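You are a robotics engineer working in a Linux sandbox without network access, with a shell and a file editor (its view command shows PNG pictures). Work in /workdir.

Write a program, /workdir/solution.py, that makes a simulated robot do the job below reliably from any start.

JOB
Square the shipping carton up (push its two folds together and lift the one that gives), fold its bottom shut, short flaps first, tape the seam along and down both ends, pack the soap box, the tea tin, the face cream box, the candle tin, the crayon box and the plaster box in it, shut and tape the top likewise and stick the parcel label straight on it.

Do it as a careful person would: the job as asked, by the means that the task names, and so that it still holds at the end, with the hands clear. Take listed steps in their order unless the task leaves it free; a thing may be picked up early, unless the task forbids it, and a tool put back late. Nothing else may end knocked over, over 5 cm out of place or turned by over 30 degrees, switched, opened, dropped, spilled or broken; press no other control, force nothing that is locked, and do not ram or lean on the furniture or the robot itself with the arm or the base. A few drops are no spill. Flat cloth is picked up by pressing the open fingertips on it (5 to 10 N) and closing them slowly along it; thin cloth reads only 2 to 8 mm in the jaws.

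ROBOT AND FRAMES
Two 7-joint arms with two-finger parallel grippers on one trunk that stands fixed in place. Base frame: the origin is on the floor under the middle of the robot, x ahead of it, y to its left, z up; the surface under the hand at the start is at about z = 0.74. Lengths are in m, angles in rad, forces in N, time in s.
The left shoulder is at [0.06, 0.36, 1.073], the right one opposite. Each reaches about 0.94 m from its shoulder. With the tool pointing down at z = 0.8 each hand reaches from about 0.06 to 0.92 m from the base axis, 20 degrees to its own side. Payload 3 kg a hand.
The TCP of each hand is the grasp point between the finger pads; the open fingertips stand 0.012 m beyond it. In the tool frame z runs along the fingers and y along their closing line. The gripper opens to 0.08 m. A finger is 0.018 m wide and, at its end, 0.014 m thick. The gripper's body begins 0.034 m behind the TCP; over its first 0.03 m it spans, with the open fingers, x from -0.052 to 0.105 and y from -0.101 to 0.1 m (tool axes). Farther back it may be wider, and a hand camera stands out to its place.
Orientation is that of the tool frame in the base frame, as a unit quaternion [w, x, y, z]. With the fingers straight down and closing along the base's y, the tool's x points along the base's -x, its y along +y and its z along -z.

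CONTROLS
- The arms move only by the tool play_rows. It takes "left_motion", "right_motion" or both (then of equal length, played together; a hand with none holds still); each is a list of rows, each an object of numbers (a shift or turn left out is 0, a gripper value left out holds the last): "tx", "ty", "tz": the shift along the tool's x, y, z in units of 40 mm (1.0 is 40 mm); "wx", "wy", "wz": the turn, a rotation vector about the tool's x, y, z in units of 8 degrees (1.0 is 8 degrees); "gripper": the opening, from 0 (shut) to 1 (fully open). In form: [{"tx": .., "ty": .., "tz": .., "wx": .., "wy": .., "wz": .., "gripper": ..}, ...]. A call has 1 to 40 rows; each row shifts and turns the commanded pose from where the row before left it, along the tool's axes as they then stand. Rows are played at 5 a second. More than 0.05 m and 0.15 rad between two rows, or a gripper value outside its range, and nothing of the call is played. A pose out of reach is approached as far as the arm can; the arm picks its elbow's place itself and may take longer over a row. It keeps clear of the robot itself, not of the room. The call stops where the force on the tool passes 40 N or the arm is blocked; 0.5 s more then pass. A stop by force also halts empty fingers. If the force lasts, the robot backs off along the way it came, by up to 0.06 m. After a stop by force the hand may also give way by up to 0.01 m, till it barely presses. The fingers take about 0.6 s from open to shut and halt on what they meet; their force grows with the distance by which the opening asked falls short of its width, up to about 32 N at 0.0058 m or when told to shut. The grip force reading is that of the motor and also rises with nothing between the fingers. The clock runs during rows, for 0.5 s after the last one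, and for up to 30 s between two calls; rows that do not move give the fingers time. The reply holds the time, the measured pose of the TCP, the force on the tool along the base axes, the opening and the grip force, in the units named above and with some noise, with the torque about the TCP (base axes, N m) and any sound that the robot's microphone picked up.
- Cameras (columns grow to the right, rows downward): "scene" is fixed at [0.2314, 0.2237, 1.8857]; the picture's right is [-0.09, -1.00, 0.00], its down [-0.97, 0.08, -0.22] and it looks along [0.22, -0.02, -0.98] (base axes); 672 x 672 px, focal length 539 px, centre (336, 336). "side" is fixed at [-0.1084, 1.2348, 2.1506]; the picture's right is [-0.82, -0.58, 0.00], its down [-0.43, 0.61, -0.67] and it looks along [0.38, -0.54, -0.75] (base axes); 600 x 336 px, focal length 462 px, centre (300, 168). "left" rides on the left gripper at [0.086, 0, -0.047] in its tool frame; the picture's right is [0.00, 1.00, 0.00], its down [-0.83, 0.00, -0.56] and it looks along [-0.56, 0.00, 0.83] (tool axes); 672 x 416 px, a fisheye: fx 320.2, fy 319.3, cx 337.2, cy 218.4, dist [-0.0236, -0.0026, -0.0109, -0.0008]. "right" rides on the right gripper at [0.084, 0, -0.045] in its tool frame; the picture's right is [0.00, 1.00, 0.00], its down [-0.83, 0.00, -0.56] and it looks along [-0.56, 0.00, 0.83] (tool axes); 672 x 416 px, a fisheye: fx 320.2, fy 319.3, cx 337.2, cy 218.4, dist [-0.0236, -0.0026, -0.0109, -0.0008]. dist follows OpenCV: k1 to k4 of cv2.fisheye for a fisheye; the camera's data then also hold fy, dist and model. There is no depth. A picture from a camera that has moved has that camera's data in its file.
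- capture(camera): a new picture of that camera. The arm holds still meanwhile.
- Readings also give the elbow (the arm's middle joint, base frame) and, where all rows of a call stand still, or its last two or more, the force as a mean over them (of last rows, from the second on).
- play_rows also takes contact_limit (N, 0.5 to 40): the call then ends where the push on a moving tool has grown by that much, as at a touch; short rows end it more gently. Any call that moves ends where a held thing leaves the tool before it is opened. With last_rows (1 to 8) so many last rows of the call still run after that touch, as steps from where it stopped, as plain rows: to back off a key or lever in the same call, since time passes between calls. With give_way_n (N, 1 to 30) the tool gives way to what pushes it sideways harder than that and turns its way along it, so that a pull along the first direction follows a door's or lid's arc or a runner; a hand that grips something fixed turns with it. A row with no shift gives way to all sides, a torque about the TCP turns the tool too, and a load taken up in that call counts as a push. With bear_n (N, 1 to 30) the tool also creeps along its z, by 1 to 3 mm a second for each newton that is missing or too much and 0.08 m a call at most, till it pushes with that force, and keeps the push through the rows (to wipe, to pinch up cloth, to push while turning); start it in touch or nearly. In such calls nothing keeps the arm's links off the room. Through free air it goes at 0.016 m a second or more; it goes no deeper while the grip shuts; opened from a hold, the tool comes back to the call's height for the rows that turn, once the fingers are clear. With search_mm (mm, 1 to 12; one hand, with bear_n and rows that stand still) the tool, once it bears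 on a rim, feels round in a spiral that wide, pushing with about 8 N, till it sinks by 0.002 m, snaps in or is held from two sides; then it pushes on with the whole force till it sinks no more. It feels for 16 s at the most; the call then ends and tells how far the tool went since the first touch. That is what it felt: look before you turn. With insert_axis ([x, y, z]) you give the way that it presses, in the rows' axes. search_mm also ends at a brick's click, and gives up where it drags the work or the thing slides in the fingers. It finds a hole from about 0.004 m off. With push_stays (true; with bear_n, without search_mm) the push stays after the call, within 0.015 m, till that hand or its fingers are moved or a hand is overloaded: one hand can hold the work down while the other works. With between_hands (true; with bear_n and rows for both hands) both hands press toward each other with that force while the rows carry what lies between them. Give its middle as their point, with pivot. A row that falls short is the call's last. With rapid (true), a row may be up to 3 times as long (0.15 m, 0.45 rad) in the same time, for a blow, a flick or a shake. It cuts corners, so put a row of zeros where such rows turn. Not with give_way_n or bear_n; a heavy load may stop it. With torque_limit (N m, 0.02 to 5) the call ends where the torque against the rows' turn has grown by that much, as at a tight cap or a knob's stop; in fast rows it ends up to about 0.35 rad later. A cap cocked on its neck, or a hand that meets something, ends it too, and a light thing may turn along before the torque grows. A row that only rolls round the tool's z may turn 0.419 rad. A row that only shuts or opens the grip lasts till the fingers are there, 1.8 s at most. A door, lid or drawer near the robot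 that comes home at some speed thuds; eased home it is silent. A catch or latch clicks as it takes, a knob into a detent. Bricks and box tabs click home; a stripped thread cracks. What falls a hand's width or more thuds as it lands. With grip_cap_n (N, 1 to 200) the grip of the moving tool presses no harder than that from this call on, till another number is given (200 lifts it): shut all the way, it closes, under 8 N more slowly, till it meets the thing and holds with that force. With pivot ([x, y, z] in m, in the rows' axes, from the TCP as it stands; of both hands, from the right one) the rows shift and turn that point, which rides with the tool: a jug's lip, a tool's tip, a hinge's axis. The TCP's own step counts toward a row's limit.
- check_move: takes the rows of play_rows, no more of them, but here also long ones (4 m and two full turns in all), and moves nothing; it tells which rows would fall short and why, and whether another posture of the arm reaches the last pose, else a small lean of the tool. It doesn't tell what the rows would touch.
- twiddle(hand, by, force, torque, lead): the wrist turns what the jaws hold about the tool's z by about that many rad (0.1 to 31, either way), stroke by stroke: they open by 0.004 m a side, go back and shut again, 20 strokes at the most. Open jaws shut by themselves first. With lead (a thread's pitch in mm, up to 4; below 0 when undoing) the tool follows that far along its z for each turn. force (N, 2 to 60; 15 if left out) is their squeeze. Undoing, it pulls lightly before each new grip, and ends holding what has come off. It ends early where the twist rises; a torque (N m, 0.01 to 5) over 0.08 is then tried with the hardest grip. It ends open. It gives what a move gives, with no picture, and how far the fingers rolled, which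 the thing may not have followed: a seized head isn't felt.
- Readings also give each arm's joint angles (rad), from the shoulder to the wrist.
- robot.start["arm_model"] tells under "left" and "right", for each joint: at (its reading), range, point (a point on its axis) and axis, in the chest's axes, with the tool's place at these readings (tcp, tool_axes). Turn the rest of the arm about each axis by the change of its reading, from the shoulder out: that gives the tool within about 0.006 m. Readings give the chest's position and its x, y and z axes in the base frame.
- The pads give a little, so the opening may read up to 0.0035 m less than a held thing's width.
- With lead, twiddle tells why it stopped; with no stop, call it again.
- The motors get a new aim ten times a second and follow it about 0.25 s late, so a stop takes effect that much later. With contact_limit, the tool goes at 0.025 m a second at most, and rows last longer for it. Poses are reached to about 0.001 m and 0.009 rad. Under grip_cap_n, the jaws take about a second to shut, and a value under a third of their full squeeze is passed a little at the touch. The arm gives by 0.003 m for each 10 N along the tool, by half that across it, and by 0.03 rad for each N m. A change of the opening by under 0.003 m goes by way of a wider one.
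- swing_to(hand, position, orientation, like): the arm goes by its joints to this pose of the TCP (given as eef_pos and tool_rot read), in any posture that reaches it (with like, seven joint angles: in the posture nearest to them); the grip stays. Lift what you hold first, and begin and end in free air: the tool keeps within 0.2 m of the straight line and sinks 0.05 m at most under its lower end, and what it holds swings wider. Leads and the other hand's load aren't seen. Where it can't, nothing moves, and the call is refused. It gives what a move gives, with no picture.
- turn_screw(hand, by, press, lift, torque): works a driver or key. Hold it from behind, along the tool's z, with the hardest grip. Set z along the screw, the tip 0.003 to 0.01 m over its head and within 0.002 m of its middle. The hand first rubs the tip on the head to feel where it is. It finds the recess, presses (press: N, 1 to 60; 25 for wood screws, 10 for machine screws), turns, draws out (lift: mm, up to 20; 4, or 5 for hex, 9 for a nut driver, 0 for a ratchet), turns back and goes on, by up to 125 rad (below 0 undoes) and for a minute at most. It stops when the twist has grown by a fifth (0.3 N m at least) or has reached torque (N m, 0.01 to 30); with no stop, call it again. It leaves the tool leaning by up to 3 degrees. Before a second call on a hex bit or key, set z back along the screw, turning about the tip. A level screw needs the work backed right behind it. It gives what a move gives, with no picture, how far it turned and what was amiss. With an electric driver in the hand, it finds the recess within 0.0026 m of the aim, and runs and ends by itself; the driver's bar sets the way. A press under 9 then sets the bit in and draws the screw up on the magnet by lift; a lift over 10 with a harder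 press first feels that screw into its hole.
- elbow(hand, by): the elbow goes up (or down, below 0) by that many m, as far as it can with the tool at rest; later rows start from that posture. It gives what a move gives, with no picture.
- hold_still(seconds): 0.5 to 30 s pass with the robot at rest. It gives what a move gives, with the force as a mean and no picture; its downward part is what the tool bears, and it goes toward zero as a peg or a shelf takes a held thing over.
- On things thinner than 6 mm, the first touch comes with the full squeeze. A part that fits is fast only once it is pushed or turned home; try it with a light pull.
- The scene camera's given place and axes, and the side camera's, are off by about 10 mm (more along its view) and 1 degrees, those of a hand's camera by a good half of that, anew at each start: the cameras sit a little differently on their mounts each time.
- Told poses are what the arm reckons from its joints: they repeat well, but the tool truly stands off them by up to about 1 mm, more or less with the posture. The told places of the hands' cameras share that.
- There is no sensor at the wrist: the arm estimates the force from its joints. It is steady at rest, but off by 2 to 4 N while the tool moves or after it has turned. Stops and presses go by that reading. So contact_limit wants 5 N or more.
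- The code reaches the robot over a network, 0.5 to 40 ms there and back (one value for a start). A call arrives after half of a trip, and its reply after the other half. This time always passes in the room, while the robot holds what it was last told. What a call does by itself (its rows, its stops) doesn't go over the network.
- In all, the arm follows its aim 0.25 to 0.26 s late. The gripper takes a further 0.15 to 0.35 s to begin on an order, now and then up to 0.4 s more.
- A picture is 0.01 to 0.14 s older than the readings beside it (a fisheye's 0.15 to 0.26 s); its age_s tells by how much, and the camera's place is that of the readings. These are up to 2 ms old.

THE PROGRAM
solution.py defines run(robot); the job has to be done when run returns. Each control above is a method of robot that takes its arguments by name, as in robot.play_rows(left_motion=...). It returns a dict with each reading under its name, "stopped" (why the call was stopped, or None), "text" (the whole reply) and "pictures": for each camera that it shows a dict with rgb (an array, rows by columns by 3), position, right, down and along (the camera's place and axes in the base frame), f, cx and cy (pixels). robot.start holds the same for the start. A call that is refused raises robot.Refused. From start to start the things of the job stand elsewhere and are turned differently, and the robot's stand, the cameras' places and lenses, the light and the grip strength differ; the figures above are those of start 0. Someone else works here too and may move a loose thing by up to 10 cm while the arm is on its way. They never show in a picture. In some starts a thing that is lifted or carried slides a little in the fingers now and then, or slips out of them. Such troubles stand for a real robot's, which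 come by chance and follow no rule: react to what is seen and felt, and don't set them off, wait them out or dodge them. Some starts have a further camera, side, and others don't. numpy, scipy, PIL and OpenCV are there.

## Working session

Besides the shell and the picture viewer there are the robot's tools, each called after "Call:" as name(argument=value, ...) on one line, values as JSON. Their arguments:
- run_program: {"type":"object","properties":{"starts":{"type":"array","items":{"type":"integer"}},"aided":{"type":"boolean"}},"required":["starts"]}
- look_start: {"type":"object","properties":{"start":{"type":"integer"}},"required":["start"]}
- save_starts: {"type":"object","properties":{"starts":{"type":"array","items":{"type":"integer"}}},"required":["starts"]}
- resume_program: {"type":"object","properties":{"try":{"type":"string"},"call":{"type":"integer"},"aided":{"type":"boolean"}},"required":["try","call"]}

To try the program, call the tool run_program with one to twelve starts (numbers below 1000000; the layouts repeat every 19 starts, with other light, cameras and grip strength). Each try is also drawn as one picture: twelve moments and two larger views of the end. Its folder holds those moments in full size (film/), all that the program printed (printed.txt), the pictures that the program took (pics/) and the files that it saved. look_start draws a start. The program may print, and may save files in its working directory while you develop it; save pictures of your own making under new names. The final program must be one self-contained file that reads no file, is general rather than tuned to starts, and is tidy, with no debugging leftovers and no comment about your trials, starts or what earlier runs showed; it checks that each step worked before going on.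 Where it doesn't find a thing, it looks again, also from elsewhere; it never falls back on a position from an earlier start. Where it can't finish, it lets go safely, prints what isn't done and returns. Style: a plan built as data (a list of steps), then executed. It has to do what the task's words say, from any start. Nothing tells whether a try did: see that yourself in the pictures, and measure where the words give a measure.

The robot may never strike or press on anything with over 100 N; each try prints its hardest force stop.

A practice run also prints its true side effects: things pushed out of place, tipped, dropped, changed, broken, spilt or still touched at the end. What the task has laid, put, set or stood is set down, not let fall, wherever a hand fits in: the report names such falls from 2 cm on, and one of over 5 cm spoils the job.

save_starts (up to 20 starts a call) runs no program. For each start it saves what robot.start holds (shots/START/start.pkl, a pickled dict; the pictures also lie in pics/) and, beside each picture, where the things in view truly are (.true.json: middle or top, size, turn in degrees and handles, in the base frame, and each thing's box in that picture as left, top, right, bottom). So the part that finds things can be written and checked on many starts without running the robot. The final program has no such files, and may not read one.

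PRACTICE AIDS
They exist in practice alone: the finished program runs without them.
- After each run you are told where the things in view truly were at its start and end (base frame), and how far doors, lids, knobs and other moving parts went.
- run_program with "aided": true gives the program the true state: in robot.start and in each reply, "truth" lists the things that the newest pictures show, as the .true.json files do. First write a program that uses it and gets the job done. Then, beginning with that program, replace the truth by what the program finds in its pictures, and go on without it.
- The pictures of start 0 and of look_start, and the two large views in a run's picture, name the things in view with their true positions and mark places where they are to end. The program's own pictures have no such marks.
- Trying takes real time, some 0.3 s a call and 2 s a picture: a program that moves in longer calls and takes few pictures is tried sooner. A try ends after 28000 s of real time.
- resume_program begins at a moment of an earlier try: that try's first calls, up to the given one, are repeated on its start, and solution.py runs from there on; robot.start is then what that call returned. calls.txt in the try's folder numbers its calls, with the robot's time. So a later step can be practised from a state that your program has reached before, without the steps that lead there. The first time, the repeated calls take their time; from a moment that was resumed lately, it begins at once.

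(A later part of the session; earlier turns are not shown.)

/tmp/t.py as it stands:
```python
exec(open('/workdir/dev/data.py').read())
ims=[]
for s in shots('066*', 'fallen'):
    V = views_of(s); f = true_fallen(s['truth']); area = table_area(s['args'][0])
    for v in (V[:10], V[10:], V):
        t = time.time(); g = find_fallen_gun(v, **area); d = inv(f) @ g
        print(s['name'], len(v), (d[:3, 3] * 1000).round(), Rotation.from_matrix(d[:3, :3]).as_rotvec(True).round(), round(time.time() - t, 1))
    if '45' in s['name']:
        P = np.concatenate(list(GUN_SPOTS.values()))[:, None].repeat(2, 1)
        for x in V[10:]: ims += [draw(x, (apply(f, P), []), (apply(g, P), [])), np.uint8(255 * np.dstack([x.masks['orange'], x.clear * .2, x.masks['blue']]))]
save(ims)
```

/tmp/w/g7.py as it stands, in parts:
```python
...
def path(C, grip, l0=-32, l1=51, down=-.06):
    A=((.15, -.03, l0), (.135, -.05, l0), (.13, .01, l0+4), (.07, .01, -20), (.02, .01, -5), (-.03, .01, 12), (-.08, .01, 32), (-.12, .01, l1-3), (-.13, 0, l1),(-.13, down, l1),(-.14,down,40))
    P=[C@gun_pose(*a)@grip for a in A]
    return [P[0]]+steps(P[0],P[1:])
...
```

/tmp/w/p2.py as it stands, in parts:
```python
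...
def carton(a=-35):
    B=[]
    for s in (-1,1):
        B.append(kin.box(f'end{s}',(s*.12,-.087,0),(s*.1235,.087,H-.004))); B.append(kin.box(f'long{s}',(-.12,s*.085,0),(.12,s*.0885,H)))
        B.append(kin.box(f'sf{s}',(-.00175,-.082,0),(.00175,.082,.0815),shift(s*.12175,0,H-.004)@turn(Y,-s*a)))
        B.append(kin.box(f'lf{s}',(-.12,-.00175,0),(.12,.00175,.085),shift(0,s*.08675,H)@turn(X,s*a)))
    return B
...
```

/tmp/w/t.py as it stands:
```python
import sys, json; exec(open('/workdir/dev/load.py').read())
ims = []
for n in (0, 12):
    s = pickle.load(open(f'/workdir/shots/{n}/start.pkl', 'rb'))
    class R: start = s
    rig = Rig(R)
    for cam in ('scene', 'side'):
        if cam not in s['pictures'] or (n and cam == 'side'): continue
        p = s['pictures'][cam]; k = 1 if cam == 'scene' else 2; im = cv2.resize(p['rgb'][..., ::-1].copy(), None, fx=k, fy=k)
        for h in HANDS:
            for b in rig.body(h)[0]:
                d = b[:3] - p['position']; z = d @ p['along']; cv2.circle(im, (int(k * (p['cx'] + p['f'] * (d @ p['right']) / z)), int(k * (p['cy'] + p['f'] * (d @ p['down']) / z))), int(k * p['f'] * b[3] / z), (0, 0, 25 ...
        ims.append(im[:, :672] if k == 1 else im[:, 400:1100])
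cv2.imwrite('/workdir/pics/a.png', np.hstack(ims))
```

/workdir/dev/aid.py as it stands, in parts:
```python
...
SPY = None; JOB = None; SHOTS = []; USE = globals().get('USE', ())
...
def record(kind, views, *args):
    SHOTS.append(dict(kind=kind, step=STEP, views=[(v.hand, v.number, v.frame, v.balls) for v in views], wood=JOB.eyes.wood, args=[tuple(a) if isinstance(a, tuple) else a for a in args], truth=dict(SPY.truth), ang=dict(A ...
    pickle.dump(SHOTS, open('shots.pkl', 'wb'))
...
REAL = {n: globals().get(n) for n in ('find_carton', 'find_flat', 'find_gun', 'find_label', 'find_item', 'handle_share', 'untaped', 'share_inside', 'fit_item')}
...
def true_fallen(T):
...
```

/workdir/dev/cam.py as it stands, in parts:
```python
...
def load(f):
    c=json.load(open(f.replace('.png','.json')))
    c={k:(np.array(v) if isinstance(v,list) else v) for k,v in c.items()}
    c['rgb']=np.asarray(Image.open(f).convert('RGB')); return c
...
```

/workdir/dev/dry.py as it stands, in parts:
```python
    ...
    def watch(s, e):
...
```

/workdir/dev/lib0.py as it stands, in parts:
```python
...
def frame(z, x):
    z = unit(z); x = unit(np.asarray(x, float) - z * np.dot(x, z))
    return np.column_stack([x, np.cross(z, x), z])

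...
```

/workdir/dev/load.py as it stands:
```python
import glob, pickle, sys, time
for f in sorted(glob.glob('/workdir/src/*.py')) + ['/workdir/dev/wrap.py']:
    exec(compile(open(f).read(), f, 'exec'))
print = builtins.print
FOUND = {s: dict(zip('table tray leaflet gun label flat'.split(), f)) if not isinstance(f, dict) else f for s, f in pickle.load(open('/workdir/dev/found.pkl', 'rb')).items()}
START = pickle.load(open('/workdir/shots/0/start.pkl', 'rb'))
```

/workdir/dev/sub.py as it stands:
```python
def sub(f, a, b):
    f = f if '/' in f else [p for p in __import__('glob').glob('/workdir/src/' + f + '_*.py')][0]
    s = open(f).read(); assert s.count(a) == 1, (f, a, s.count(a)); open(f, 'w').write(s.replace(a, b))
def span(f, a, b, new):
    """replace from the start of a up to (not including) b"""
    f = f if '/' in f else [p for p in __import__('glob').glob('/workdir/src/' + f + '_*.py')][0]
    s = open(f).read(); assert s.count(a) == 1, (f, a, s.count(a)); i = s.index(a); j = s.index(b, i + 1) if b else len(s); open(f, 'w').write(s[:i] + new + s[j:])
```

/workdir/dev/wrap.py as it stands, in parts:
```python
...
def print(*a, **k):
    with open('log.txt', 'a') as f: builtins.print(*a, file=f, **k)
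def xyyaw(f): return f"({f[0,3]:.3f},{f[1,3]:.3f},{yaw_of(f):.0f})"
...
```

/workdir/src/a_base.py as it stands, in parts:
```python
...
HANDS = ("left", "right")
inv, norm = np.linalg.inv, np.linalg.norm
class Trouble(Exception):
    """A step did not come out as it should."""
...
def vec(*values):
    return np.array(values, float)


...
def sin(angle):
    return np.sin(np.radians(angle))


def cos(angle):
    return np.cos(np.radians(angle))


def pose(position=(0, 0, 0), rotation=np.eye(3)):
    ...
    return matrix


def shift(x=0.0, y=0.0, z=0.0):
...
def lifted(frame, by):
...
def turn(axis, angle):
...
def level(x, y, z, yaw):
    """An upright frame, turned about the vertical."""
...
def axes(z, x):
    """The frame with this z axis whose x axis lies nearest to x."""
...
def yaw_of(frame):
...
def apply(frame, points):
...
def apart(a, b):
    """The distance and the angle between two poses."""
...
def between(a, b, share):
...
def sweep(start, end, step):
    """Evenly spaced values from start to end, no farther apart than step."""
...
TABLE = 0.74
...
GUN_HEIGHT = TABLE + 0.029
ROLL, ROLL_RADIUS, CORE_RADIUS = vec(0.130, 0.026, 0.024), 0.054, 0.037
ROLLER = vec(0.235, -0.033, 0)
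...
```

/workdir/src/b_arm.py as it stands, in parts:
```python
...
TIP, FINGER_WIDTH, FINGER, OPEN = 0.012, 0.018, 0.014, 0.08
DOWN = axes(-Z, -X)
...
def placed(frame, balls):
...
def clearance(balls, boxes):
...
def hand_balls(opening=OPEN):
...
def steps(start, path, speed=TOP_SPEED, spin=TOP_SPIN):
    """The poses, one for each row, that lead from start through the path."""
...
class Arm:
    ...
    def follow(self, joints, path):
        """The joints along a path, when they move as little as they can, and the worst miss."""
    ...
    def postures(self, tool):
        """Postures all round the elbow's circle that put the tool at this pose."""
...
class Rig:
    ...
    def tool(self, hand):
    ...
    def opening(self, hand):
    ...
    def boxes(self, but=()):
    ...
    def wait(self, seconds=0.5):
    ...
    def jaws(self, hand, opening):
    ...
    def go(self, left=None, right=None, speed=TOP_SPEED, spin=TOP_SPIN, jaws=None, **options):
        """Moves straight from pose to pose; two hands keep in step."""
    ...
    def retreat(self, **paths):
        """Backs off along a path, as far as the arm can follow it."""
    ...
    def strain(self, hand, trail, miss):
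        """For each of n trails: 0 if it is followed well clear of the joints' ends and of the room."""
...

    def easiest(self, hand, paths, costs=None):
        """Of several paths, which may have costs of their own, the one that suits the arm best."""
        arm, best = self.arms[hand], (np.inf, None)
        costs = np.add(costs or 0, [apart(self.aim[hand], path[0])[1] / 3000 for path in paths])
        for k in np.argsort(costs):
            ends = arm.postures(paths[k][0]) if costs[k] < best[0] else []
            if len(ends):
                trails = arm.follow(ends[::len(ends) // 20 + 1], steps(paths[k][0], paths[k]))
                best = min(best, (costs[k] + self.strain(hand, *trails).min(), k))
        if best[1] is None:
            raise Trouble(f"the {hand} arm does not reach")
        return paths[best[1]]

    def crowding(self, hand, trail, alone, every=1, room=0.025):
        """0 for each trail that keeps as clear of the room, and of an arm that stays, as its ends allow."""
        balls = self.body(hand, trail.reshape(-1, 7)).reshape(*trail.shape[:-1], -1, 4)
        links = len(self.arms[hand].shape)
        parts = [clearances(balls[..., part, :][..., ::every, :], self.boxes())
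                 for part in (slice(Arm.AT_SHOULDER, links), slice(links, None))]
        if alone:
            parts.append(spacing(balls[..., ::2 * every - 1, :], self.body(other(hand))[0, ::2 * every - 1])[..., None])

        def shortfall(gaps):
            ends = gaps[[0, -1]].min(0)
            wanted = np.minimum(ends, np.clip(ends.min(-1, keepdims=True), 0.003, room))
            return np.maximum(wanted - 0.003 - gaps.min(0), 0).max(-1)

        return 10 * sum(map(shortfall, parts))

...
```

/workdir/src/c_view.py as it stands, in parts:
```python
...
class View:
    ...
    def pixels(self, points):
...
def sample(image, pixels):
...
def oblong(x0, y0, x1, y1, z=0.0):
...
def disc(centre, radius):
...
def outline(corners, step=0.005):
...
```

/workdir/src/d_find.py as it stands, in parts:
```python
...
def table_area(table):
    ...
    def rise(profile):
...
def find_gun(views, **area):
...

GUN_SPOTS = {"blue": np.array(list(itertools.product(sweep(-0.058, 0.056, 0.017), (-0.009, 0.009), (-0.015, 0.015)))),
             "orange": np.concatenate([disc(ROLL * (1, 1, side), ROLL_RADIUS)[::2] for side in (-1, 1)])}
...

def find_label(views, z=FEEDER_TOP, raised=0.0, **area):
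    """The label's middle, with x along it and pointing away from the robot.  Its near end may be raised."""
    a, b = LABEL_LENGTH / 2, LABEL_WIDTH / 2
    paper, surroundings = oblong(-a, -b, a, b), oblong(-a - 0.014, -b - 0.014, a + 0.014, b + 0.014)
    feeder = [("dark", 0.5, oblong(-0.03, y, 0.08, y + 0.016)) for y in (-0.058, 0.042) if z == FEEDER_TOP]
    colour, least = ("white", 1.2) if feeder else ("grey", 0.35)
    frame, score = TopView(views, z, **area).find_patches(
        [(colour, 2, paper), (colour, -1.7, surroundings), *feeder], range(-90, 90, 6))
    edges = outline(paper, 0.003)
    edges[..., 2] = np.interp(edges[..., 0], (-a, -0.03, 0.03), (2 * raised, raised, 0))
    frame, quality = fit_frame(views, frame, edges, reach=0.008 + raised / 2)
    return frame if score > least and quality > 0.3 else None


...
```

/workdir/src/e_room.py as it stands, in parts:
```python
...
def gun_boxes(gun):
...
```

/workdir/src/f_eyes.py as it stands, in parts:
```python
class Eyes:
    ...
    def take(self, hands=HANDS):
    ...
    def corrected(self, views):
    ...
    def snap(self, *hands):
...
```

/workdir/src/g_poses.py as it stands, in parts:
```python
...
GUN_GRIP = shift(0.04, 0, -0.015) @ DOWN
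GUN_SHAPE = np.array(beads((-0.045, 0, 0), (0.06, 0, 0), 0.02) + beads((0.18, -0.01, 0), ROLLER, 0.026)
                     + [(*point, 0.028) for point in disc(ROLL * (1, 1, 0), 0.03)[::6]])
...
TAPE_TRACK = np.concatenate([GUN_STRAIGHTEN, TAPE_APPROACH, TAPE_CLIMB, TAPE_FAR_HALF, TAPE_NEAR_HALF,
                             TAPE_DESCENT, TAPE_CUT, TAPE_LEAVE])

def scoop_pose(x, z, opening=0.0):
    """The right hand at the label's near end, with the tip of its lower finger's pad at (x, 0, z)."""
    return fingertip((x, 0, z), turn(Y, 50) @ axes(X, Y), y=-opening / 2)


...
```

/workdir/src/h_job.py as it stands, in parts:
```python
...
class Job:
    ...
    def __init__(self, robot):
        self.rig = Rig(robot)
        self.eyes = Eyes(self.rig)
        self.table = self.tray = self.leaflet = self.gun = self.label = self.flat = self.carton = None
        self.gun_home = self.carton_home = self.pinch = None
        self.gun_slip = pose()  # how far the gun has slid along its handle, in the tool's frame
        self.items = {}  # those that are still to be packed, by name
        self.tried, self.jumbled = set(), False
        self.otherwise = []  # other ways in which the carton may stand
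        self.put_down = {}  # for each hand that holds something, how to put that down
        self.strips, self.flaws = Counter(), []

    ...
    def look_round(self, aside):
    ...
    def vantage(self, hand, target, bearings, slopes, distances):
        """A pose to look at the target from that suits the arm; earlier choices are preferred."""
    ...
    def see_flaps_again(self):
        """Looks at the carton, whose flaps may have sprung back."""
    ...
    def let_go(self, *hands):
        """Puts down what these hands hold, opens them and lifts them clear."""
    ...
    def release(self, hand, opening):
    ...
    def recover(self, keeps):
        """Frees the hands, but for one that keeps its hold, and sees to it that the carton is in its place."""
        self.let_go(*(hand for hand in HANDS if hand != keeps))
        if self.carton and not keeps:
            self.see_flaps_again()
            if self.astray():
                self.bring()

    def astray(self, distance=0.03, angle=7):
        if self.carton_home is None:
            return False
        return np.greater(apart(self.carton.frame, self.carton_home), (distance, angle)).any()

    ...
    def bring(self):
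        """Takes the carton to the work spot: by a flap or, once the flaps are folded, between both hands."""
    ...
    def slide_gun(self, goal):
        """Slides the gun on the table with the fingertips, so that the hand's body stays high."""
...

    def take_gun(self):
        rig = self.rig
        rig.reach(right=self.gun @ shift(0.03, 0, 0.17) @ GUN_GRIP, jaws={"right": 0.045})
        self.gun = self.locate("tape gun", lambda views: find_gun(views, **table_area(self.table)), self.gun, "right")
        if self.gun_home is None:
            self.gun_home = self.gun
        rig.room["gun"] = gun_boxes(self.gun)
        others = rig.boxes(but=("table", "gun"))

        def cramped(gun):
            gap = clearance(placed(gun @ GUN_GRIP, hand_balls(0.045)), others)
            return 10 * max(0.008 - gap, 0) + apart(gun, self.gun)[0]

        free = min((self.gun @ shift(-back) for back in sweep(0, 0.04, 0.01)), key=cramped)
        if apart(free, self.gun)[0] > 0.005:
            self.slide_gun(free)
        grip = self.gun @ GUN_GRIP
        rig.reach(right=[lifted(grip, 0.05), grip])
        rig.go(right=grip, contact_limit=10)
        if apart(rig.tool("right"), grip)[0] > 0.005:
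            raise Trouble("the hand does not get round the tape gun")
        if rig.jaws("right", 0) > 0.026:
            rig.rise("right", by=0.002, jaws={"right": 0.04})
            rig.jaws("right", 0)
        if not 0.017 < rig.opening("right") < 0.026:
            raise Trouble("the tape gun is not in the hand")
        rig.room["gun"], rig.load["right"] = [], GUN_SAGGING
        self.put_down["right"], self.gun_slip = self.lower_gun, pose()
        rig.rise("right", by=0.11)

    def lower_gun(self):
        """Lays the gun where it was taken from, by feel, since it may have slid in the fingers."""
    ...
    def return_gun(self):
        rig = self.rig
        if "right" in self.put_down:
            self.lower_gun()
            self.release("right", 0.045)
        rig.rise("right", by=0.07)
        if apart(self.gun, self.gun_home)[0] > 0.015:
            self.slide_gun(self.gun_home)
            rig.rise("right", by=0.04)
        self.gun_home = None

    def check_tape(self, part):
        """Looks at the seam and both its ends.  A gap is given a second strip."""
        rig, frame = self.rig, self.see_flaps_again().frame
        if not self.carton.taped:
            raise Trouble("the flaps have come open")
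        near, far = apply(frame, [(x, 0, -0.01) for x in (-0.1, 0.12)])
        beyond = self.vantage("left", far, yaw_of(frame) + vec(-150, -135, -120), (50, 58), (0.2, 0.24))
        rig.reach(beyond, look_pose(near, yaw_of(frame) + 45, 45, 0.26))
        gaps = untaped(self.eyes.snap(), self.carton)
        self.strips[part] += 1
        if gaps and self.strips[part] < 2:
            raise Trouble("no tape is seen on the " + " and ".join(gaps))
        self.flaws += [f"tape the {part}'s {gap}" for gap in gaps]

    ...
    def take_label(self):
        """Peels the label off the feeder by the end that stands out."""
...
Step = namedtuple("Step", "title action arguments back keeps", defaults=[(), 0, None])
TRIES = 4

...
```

View /workdir/pics/m.png

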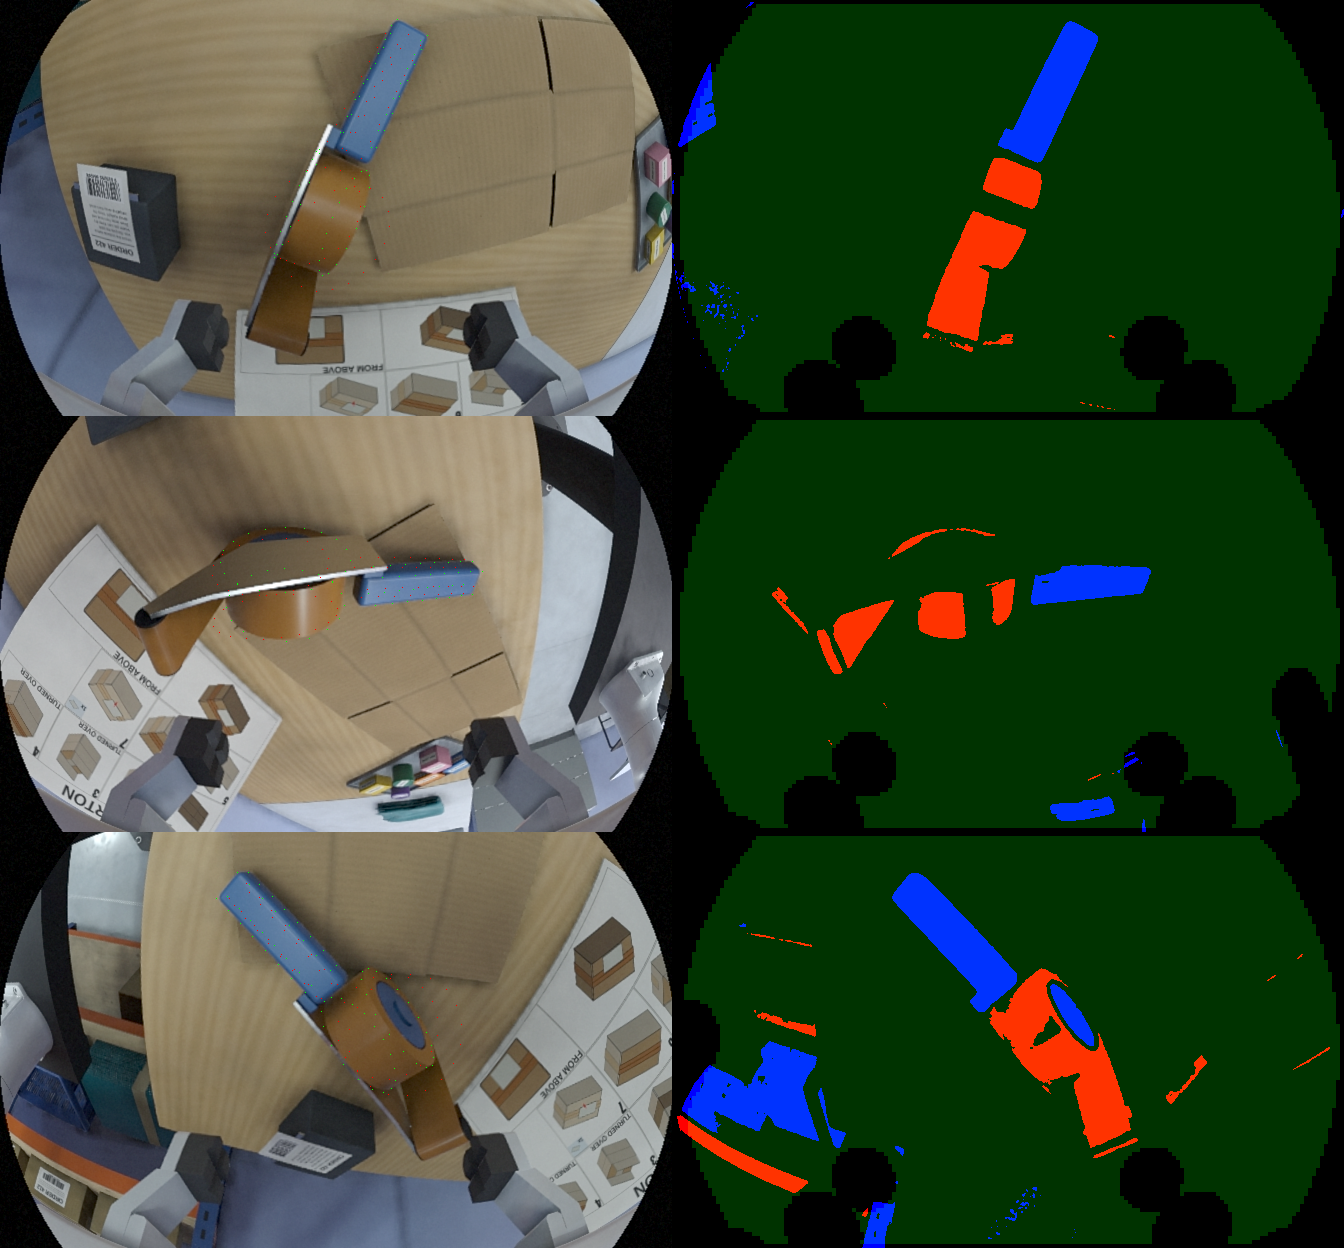

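```bash
cd /workdir && python3 - <<'E'
exec(open('dev/sub.py').read())
span('d', '''GUN_SPOTS = {''', '''def find_label(views''', '''def handle_spots(grown):
    ring = outline(oblong(-0.017 - grown, -0.011 - grown, 0.017 + grown, 0.011 + grown), 0.018)[:, 0, ::-1]
    return np.concatenate([ring + x * X for x in np.linspace(-0.06 - 2 * grown, 0.045, 5)])


def roll_spots(grown):
    return np.concatenate([disc((ROLL + grown * Z) * (1, 1, side), ROLL_RADIUS + grown)[::3] for side in (-1, 1)])


def colour_share(views, colour, points):
    """In what share of the views that see them the points have this colour."""
    counts = sum(sample(np.dstack([view.clear * view.masks[colour], view.clear]), view.pixels(points)) for view in views)
    return counts[..., 0] / (counts[..., 1] + 1)


def gun_likeness(views, frames):
    """For each frame, how far a gun there has its colours, and its surroundings have not."""
    def share(colour, spots):
        return colour_share(views, colour, spots @ frames[:, :3, :3].transpose(0, 2, 1) + frames[:, None, :3, 3]).mean(1)

    handle = share("blue", handle_spots(-0.003)) - 0.7 * share("blue", handle_spots(0.004))
    roll = share("orange", roll_spots(-0.005)) - 0.7 * share("orange", roll_spots(0.006))
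    core = share("blue", disc(ROLL, CORE_RADIUS - 0.005)[::4])
    roller = share("orange", ROLLER + oblong(-0.018, 0, 0.018, 0.01)[:, ::-1])
    return handle * (roll + 0.5 * core + 0.3 * roller)


def find_fallen_gun(views, low, high):
    """The gun however it lies: poses that point from blue spots to orange ones are bred to ever better ones."""
    chance = np.random.default_rng(0)
    space = chance.uniform((*low, TABLE), (*high, TABLE + 0.32), (700, 700, 3))
    blue, orange = (chance.choice(space.reshape(-1, 3)[np.argsort(-colour_share(views, colour, space), None)[:count]], 4000)
                    for colour, count in (("blue", 300), ("orange", 800)))
    frames = np.array([pose(a) @ axes(b - a + 1e-6, chance.normal(size=3)) @ axes(-X, Z) for a, b in zip(blue, orange)])
    for reach in np.geomspace(0.015, 0.0005, 20):
        frames = frames[np.argsort(-gun_likeness(views, frames))[:30]]
        young = np.repeat(frames, 20, axis=0)
        twists = chance.normal(0, reach * vec(60, 10, 10), (len(young), 3))
        twists[::10] = math.pi * X
        young[:, :3, :3] = young[:, :3, :3] @ Rotation.from_rotvec(twists).as_matrix()
        young[:, :3, 3] += chance.normal(0, reach, (len(young), 3)) * chance.random((len(young), 1))
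        frames = np.concatenate([frames, young])
    print('like', gun_likeness(views, frames[:1]).round(2), end=' ')
    return frames[0] if gun_likeness(views, frames[:1]) > 0.03 else None


''')
E
sed -i 's/^save(ims)//' /tmp/t.py; python3 /tmp/t.py
```

```text
like [0.47] 066_41:10 step 0 10 [ 3. -3. -5.] [-2. -1.  0.] 3.1
like [0.45] 066_41:10 step 0 3 [ 1. -1.  1.] [-2. -1.  1.] 1.2
like [0.53] 066_41:10 step 0 13 [ 1. -1.  1.] [-3. -1.  1.] 4.2
like [0.43] 066_43:19 step 0 10 [2. 6. 0.] [15.  3. -0.] 3.2
like [0.43] 066_43:19 step 0 3 [2. 3. 9.] [0. 3. 0.] 1.2
like [0.48] 066_43:19 step 0 13 [ 2.  3. -2.] [ 2. -1. -0.] 3.9
like [0.3] 066_45:10 step 0 10 [0. 3. 0.] [-2. -1.  2.] 3.4
like [0.28] 066_45:10 step 0 3 [-0.  2.  1.] [-5. -0.  1.] 1.3
like [0.34] 066_45:10 step 0 13 [1. 3. 0.] [-5. -0.  2.] 4.3Traceback (most recent call last):
  File "/tmp/t.py", line 9, in <module>
    P = np.concatenate(list(GUN_SPOTS.values()))[:, None].repeat(2, 1)
                            ^^^^^^^^^
NameError: name 'GUN_SPOTS' is not defined
```

```bash
cd /workdir && python3 - <<'E'
exec(open('dev/sub.py').read())
sub('d', "    print('like', gun_likeness(views, frames[:1]).round(2), end=' ')\n", "")
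sub('d', "frames[:1]) > 0.03", "frames[:1]) > 0.06")
span('b', '''    def easiest(self''', '''    def crowding(self''', '''    def effort(self, hand, path):
        """The least strain with which the arm can follow a path."""
        arm = self.arms[hand]
        ends = arm.postures(path[0])
        if not len(ends):
            return np.inf
        return self.strain(hand, *arm.follow(ends[::len(ends) // 20 + 1], steps(path[0], path))).min()

    def easiest(self, hand, paths, costs=None):
        """Of several paths, which may have costs of their own, the one that suits the arm best."""
        costs = np.add(costs or 0, [apart(self.aim[hand], path[0])[1] / 3000 for path in paths])
        least, best = np.inf, 0
        for k in np.argsort(costs):
            if costs[k] < least:
                least, best = min((least, best), (costs[k] + self.effort(hand, paths[k]), k))
        if least == np.inf:
            raise Trouble(f"the {hand} arm does not reach")
        return paths[best]

''')
sub('g', '''def scoop_pose(''', '''# The right hand's paths that take a fallen gun up, lay it down and leave it; how wide the gun is in the
# jaws and by how much they squeeze it; and its shape in the tool's frame.
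Rescue = namedtuple("Rescue", "take lay leave width squeeze load")


def rescue_by_handle(gun, home, lean, spin):
    """Held lightly by its end, the gun swings down in the fingers, and can be laid over on either face."""
    flip = 180 * (gun[2, 2] < 0)
    grip = gun @ shift(-0.04) @ turn(X, flip) @ turn(Y, -lean) @ DOWN @ turn(Z, spin)
    high = level(*grip[:3, 3] + 0.31 * Z, yaw_of(gun) + spin) @ DOWN
    stations = [(0.19, 0.34), (0.19, 0.293), *((0.155 - 0.294 * cos(a), 0.294 * sin(a)) for a in sweep(90, 35, 11)),
                (-0.04, 0.05), (-0.04, 0.028)]
    lay = [home @ shift(x, 0, z + TABLE - GUN_HEIGHT) @ turn(Y, -100 * z) @ DOWN @ turn(Z, spin + flip)
           for x, z in stations]
    return Rescue([grip @ shift(z=-0.06), grip, high], lay, [lifted(lay[-1], 0.06)], 0.022, 0.0024,
                  placed(turn(Z, spin + flip) @ turn(Y, -90) @ shift(0.04), GUN_SHAPE))


def rescue_by_roll(gun, home, lean, spin):
    """A gun that stands on edge is stood beside its place, and tipped over on its plate by the open fingers."""
    side, middle = -math.copysign(1, gun[2, 1]), pose(apply(gun, ROLL * (1, 1, 0)))
    hold = turn(Z, lean * side) @ shift(-0.04) @ axes(X, Y) @ turn(Z, spin)
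    grip = middle @ axes(gun[:3, 2], -Z) @ hold
    *lay, tipped, clear = (home @ shift(ROLL[0], 0.018 + side * y, z + TABLE - GUN_HEIGHT) @ axes(side * Y, -Z) @ hold
                           for y, z in ((0.062, 0.19), (0.062, 0.14), (0.062, 0.05), (-0.02, 0.06), (-0.02, 0.13)))
    return Rescue([grip @ shift(z=-0.06), grip, lifted(grip, 0.1)], lay, [tipped, clear], 0.052, 0.052,
                  placed(inv(grip) @ gun, GUN_SHAPE))


def scoop_pose(''')
sub('h', '''        self.gun_slip = pose()  #''', '''        self.gun_lost = False
        self.gun_slip = pose()  #''')
span('h', '''        """Frees the hands, but for one''', '''    def astray(''', '''        """Frees the hands, but for one that keeps its hold, and sees that gun and carton are in their places."""
        if self.gun_lost:
            keeps = None
        self.let_go(*(hand for hand in HANDS if hand != keeps))
        if self.carton and not keeps:
            self.see_flaps_again()
            if self.gun_lost:
                self.rescue_gun(self.seek_gun())
                self.see_flaps_again()
            if self.astray():
                self.bring()

''')
span('h', '''    def take_gun(self):''', '''        others = rig.boxes(but=("table", "gun"))''', '''    def see_gun(self):
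        """Looks at the gun, which should lie flat and near its place."""
        self.rig.reach(right=self.gun @ shift(0.03, 0, 0.17) @ GUN_GRIP, jaws={"right": 0.045})
        gun = find_gun(self.eyes.snap("right"), **table_area(self.table))
        if self.gun_home is None:
            self.gun_home = self.gun if gun is None else gun
        self.gun_lost = gun is None or np.greater(apart(gun, self.gun_home), (0.07, 30)).any()
        if self.gun_lost:
            raise Trouble("the tape gun does not lie in its place")
        self.gun, self.rig.room["gun"] = gun, gun_boxes(gun)

    def seek_gun(self):
        """Looks all over the table for the gun, which may have fallen, and then from close by."""
        views = self.eyes.corrected(self.look_round(vec(0, 0, 0.06)))
        gun = find_fallen_gun(views, **table_area(self.table))
        middle = apply(self.gun if gun is None else gun, (0.06, 0, 0))
        for bearings in ((0, 20, -20), (70, 50, 90), (-70, -50, -90)):
            with suppress(Trouble):
                self.rig.reach(right=self.vantage("right", middle, bearings, (55, 68), (0.3, 0.36)))
            views += self.eyes.snap("right")
        gun = find_fallen_gun(views, **table_area(self.table))
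        if gun is None:
            raise Trouble("the tape gun is not to be seen")
        return gun

    def rescue_gun(self, gun):
        """Takes the gun as it lies, and lays it in its place again."""
        rig = self.rig
        rig.room["gun"], others = gun_boxes(gun), rig.boxes(but=("gun",))

        def cost(way):
            balls = [placed(tool, hand_balls(way.width + 0.025)) for tool in (*way.take, *way.lay, *way.leave)]
            return (rig.effort("right", way.take) + rig.effort("right", way.lay)
                    + 10 * np.maximum(0.01 - clearance(np.array(balls), others), 0).sum())

        rescue = rescue_by_handle if abs(gun[2, 2]) > 0.7 else rescue_by_roll
        ways = [(abs(lean) / 1000 + abs(aside), rescue(gun, self.gun_home @ shift(0, aside), lean, spin))
                for lean, spin, aside in itertools.product((0, 20, 40, -20), (0, 180), (0, 0.03, -0.03))]
        _, way = min(ways, key=lambda choice: choice[0] + cost(choice[1]))
        rig.reach(self.watch("left", 0.42), way.take, jaws={"right": way.width + 0.025})
        rig.go(right=way.take[1], contact_limit=10)
        if apart(rig.tool("right"), way.take[1])[0] > 0.008 or abs(rig.jaws("right", 0) - way.width) > 0.008:
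            raise Trouble("the hand does not get round the fallen tape gun")
        rig.jaws("right", max(rig.opening("right") - way.squeeze, 0))
        rig.room["gun"], rig.load["right"] = [], way.load

        def lay():
            rig.reach(right=way.lay)
            rig.go(right=way.lay[:-1], speed=0.1)
            rig.go(right=way.lay[-1], contact_limit=10)

        self.put_down["right"] = lay
        rig.retreat(right=way.take[2], speed=0.12)
        lay()
        self.release("right", way.width + 0.025)
        rig.go(right=way.leave, speed=0.08)
        self.gun, rig.room["gun"] = self.gun_home, gun_boxes(self.gun_home)
        self.see_gun()

    def take_gun(self):
        rig = self.rig
        self.see_gun()
''')
span('h', '''        rig.rise("right", by=0.07)
        if apart(self.gun, self.gun_home)''', '''    def check_tape(''', '''        rig.rise("right", by=0.07)
        self.see_gun()
        if np.greater(apart(self.gun, self.gun_home), (0.02, 10)).any():
            self.slide_gun(self.gun_home)
            rig.rise("right", by=0.04)
        self.gun_home = None

''')
E
cat dev/dryall; sed -n 1,80p dev/dry.py 2>/dev/null; ls dev
```

```text
#!/bin/bash
export OMP_NUM_THREADS=1; cd /workdir; A=(); B=(); k=0
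for s in "$@"; do if [ $((k%2)) = 0 ]; then A+=($s); else B+=($s); fi; k=$((k+1)); done
python3 dev/dry.py ${A[@]} > /tmp/w/o1 2>&1 & python3 dev/dry.py ${B[@]} > /tmp/w/o2 2>&1; wait; cat /tmp/w/o1 /tmp/w/o2 | cut -c1-200
"""dry.py [-v] starts: the plan on a kinematic robot, with things where they are expected"""
import sys, os; sys.path.insert(0, '/workdir/dev'); from fake import Fake
exec(open('/workdir/dev/load.py').read())
LAY = pickle.load(open('/workdir/dev/layouts.pkl', 'rb')); V = '-v' in sys.argv
exec(open('/workdir/dev/exe.py').read()); ANG = {}
def layout(n):
    if n in FOUND: return FOUND[n]
    T = LAY[n]; k = T.get('labelled carton'); lf = T.get('carton leaflet')
    exec(open('/workdir/dev/aid.py').read().split('def show_carton')[0], globals())
    it = true_items(T); tray = level(*np.mean([p[:2, 3] for p in it.values()], 0), .745, yaw_of(it[SOAP]) - 4)
    return dict(table=shift(*TABLES[n], TABLE), tray=tray, leaflet=level(*LEAF[n]), gun=true_gun(T), label=true_label(T), flat=true_flat(T))
def dry(n):
    f = layout(n); T = LAY[n]; worst = {}; cur = [None]
    def watch(s, e):
        for h, err in e.items():
            b = job.rig.arms[h].balls(s.q[h][None], np.concatenate([hand_balls(s.op[h]), job.rig.load[h] * (1, 1, 1, .4 if h == 'left' or 'label' in cur[0] else 1)]))[0]
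            o = HANDS[h == 'left']; ob = job.rig.arms[o].balls(s.q[o][None], np.concatenate([hand_balls(s.op[o]), job.rig.load[o]]))[0]
            vals = {h[0] + ' miss': .004 - np.max(err), 'arms': spacing(b, ob) - .005, **{h[0] + ' ' + k: clearance(b[12:], v) + (.003 if k == 'table' else 0 if k == 'items' else -.005) for k, v in job.rig.room.items() if v and k != 'carton' and not (k == 'tray' and 'pack' in cur[0]) and not (k == 'gun' and 'tape gun' in cur[0] and 'reach' not in cur[0]) and not (k == 'feeder' and 'label' in cur[0])}}
            for k, v in vals.items():
                if v < worst.get(k, (0,))[0]:
                    own = job.rig.arms[h].owner + [7] * 99; tag = ''
                    if k == 'arms': i, j = np.unravel_index((norm(b[:, None, :3] - ob[:, :3], axis=-1) - b[:, None, 3] - ob[:, 3]).argmin(), (len(b), len(ob))); tag = f'{h[0]}{own[i]}-{own[j]}'
                    elif 'miss' not in k: tag = own[12 + np.min([x.distance(b[12:, :3]) - b[12:, 3] for x in job.rig.room[k[2:]]], 0).argmin()]
                    worst[k] = (round(float(v), 3), tag, *[fr.lineno for fr in traceback.extract_stack() if 'h_job' in fr.filename])
    r = Fake(n, watch); job = Job(r)
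    job.eyes.take = lambda *h: job.rig.wait() or [0, 0]; job.eyes.calibrate = job.eyes.corrected = lambda v: v
    items = {i.name: i._replace(place=level(*T[i.name]['centre'][:2], TRAY_FLOOR, 0 if i.shape == 'tin' else T[i.name]['yaw'])) for i in ITEMS}
    globals().update(TopView=lambda *a: 0, find_carton=lambda v, g, *o: g, handle_share=lambda *v: 1, untaped=lambda *a: [], share_inside=lambda *a: 1, fit_item=lambda i, v, p, r: (i, 1), find_item=lambda i, *a, **k: items[i[0].name],
                     **{'find_' + n: lambda *a, n=n, **k: f[n] if getattr(job, n) is None else getattr(job, n) for n in f})
    globals()['find_label'] = lambda v, z=None, r=0, **k: f['label'] if z is None else job.label_place()
    job.rig.force = lambda h: vec(0, 10 * own_side(h), 20) * r.calls
    jaws = job.rig.jaws; way0 = job.rig.way
    def way(h, *a):
        w = way0(h, *a)
        if '-w' in sys.argv and (w.swings or w.strain > .03): print('    way', h, [fr.lineno for fr in traceback.extract_stack() if 'h_job' in fr.filename], f'strain {w.strain:.2f}', 'SWING' if w.swings else '', w.trail[0].round(2), w.trail[-1].round(2))
        return w
    job.rig.way = way
    def fake_jaws(h, o):
        if o == 0: o = .022 if 'take the tape' in cur[0] else step.arguments[0].size[1] if 'pack' in cur[0] else .003 if 'bring' in cur[0] else 0
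        return jaws(h, o)
    job.rig.jaws = fake_jaws; go0 = job.rig.go
    job.rig.go = lambda *a, **k: go0(*a, **k)
    first, last = (int(os.environ.get(k, v)) for k, v in (('F', 0), ('L', 99)))
    for k, step in list(enumerate(PLAN))[first:last + 1]:
        if k == first and k: s, (r.q, r.op, r.aim) = pickle.load(open(f'/tmp/w/s{n}_{k}', 'rb')); restore(job, s); job.rig.wait()
        pickle.dump((state_of(job), (r.q, r.op, r.aim)), open(f'/tmp/w/s{n}_{k}', 'wb'))
        cur[0] = step.title; worst.clear(); t, sw, c = r.t, r.swings, time.process_time()
        try: step.action(job, *step.arguments); msg = ''
        except Trouble as e: msg = 'TROUBLE ' + str(e) + ' @' + str([fr.lineno for fr in traceback.extract_tb(sys.exc_info()[2]) if 'h_job' in fr.filename])
        bad = {k: v for k, v in worst.items() if v[0] < -.002}
        if V or bad or msg: print(n, k, step.title, f't={r.t - t:.0f} swings={r.swings - sw} cpu={time.process_time() - c:.1f}', bad or '', msg, xyyaw(job.carton.frame if job.carton else job.flat))
        if msg: break
    print(n, f'total t={r.t:.0f} swings={r.swings} calls={r.calls}', 'edge', f['table'][0, 3].round(2), 'work', xyyaw(job.work_spot()), flush=True)
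    return job
if __name__ == '__main__':
    for n in [int(a) for a in sys.argv[1:] if a[0] != '-']: job = dry(n)
aid.py
cam.py
data.py
dry.py
dryall
e1.py
e10.py
e11.py
e12.py
e13.py
e14.py
e15.py
e16.py
e2.py
e3.py
e4.py
e5.py
e6.py
e7.py
e8.py
e9.py
exe.py
fake.py
found.pkl
kin.py
known.py
last
lay.py
layouts.pkl
lg
lib0.py
load.py
mont.py
res
sub.py
sum
wrap.py
x1.py
x_label.py
```

```bash
cd /workdir && python3 - <<'E'
exec(open('dev/sub.py').read())
sub('h', "        self.gun_lost = False\n", "        self.gun_lost, self.rescues = False, 0\n")
sub('h', '''            if self.gun_lost:
                self.rescue_gun(self.seek_gun())''', '''            if self.gun_lost and self.rescues < 3:
                self.rescues += 1
                self.rescue_gun(self.seek_gun())''')
sub('h', '''        self.gun, self.rig.room["gun"] = gun, gun_boxes(gun)

    def seek''', '''        self.gun, self.rig.room["gun"], self.rescues = gun, gun_boxes(gun), 0

    def seek''')
sub('h', '''        rig = self.rig
        if "right" in self.put_down:
            self.lower_gun()
''', '''        rig = self.rig
        if self.gun_lost:
            self.flaws.append("put the tape gun back")
            return
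        if "right" in self.put_down:
            self.lower_gun()
''')
sub('h', "TRIES = 4", "TRIES = 6")
E
cat >> dev/aid.py <<'E'
#END
REAL['fallen'] = find_fallen_gun
def find_fallen_gun(views, **k):
    g = REAL['fallen'](views, **k); record('fallen', views, JOB.table)
    try: f = true_fallen(SPY.truth); d = inv(f) @ g; print('FALLEN', xyyaw(f), f[2].round(2), 'err', (d[:3, 3] * 1000).round(), Rotation.from_matrix(d[:3, :3]).as_rotvec(True).round(), gun_likeness(views, g[None]).round(2))
    except Exception: print('FALLEN', g)
    return g
E
cat > dev/x_drop.py <<'E'
def drop_gun(job, share, roll):
    rig = job.rig; job.take_gun()
    a, b = rig.aim['right'], job.carton.frame @ shift(0, -.06) @ TAPE_TRACK[0]
    p = between(a, b, share) @ turn(X, -roll)
    rig.reach(right=p); job.release('right', OPEN); rig.go(right=rig.aim['right'] @ shift(z=-.06)); rig.wait(1.5)
    job.see_gun()
def nothing(job): pass
def seen_label(job):
    rig = job.rig; jaws = rig.jaws
    def seen_jaws(h, o):
        job.eyes.take(['right']); r = jaws(h, o); job.eyes.take(['right']); return r
    rig.jaws = seen_jaws; job.take_label(); job.eyes.take()
DONE = set()
def once(job, k):
    if k not in DONE:
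        DONE.add(k); r = np.random.default_rng(int(job.label[0, 3] * 1e5) + k)
        drop_gun(job, r.uniform(*((.45, .7), (.7, 1), (.6, .9))[k]), (0, 0, 50)[k])
PLAN = PLAN[:5] + [Step(f'drop {k}', once, (k,)) for k in range(3)] + [Step('label', seen_label)]
E
./build dev/wrap.py dev/aid.py dev/exe.py dev/x_drop.py
```

```text
2561 solution.py
```

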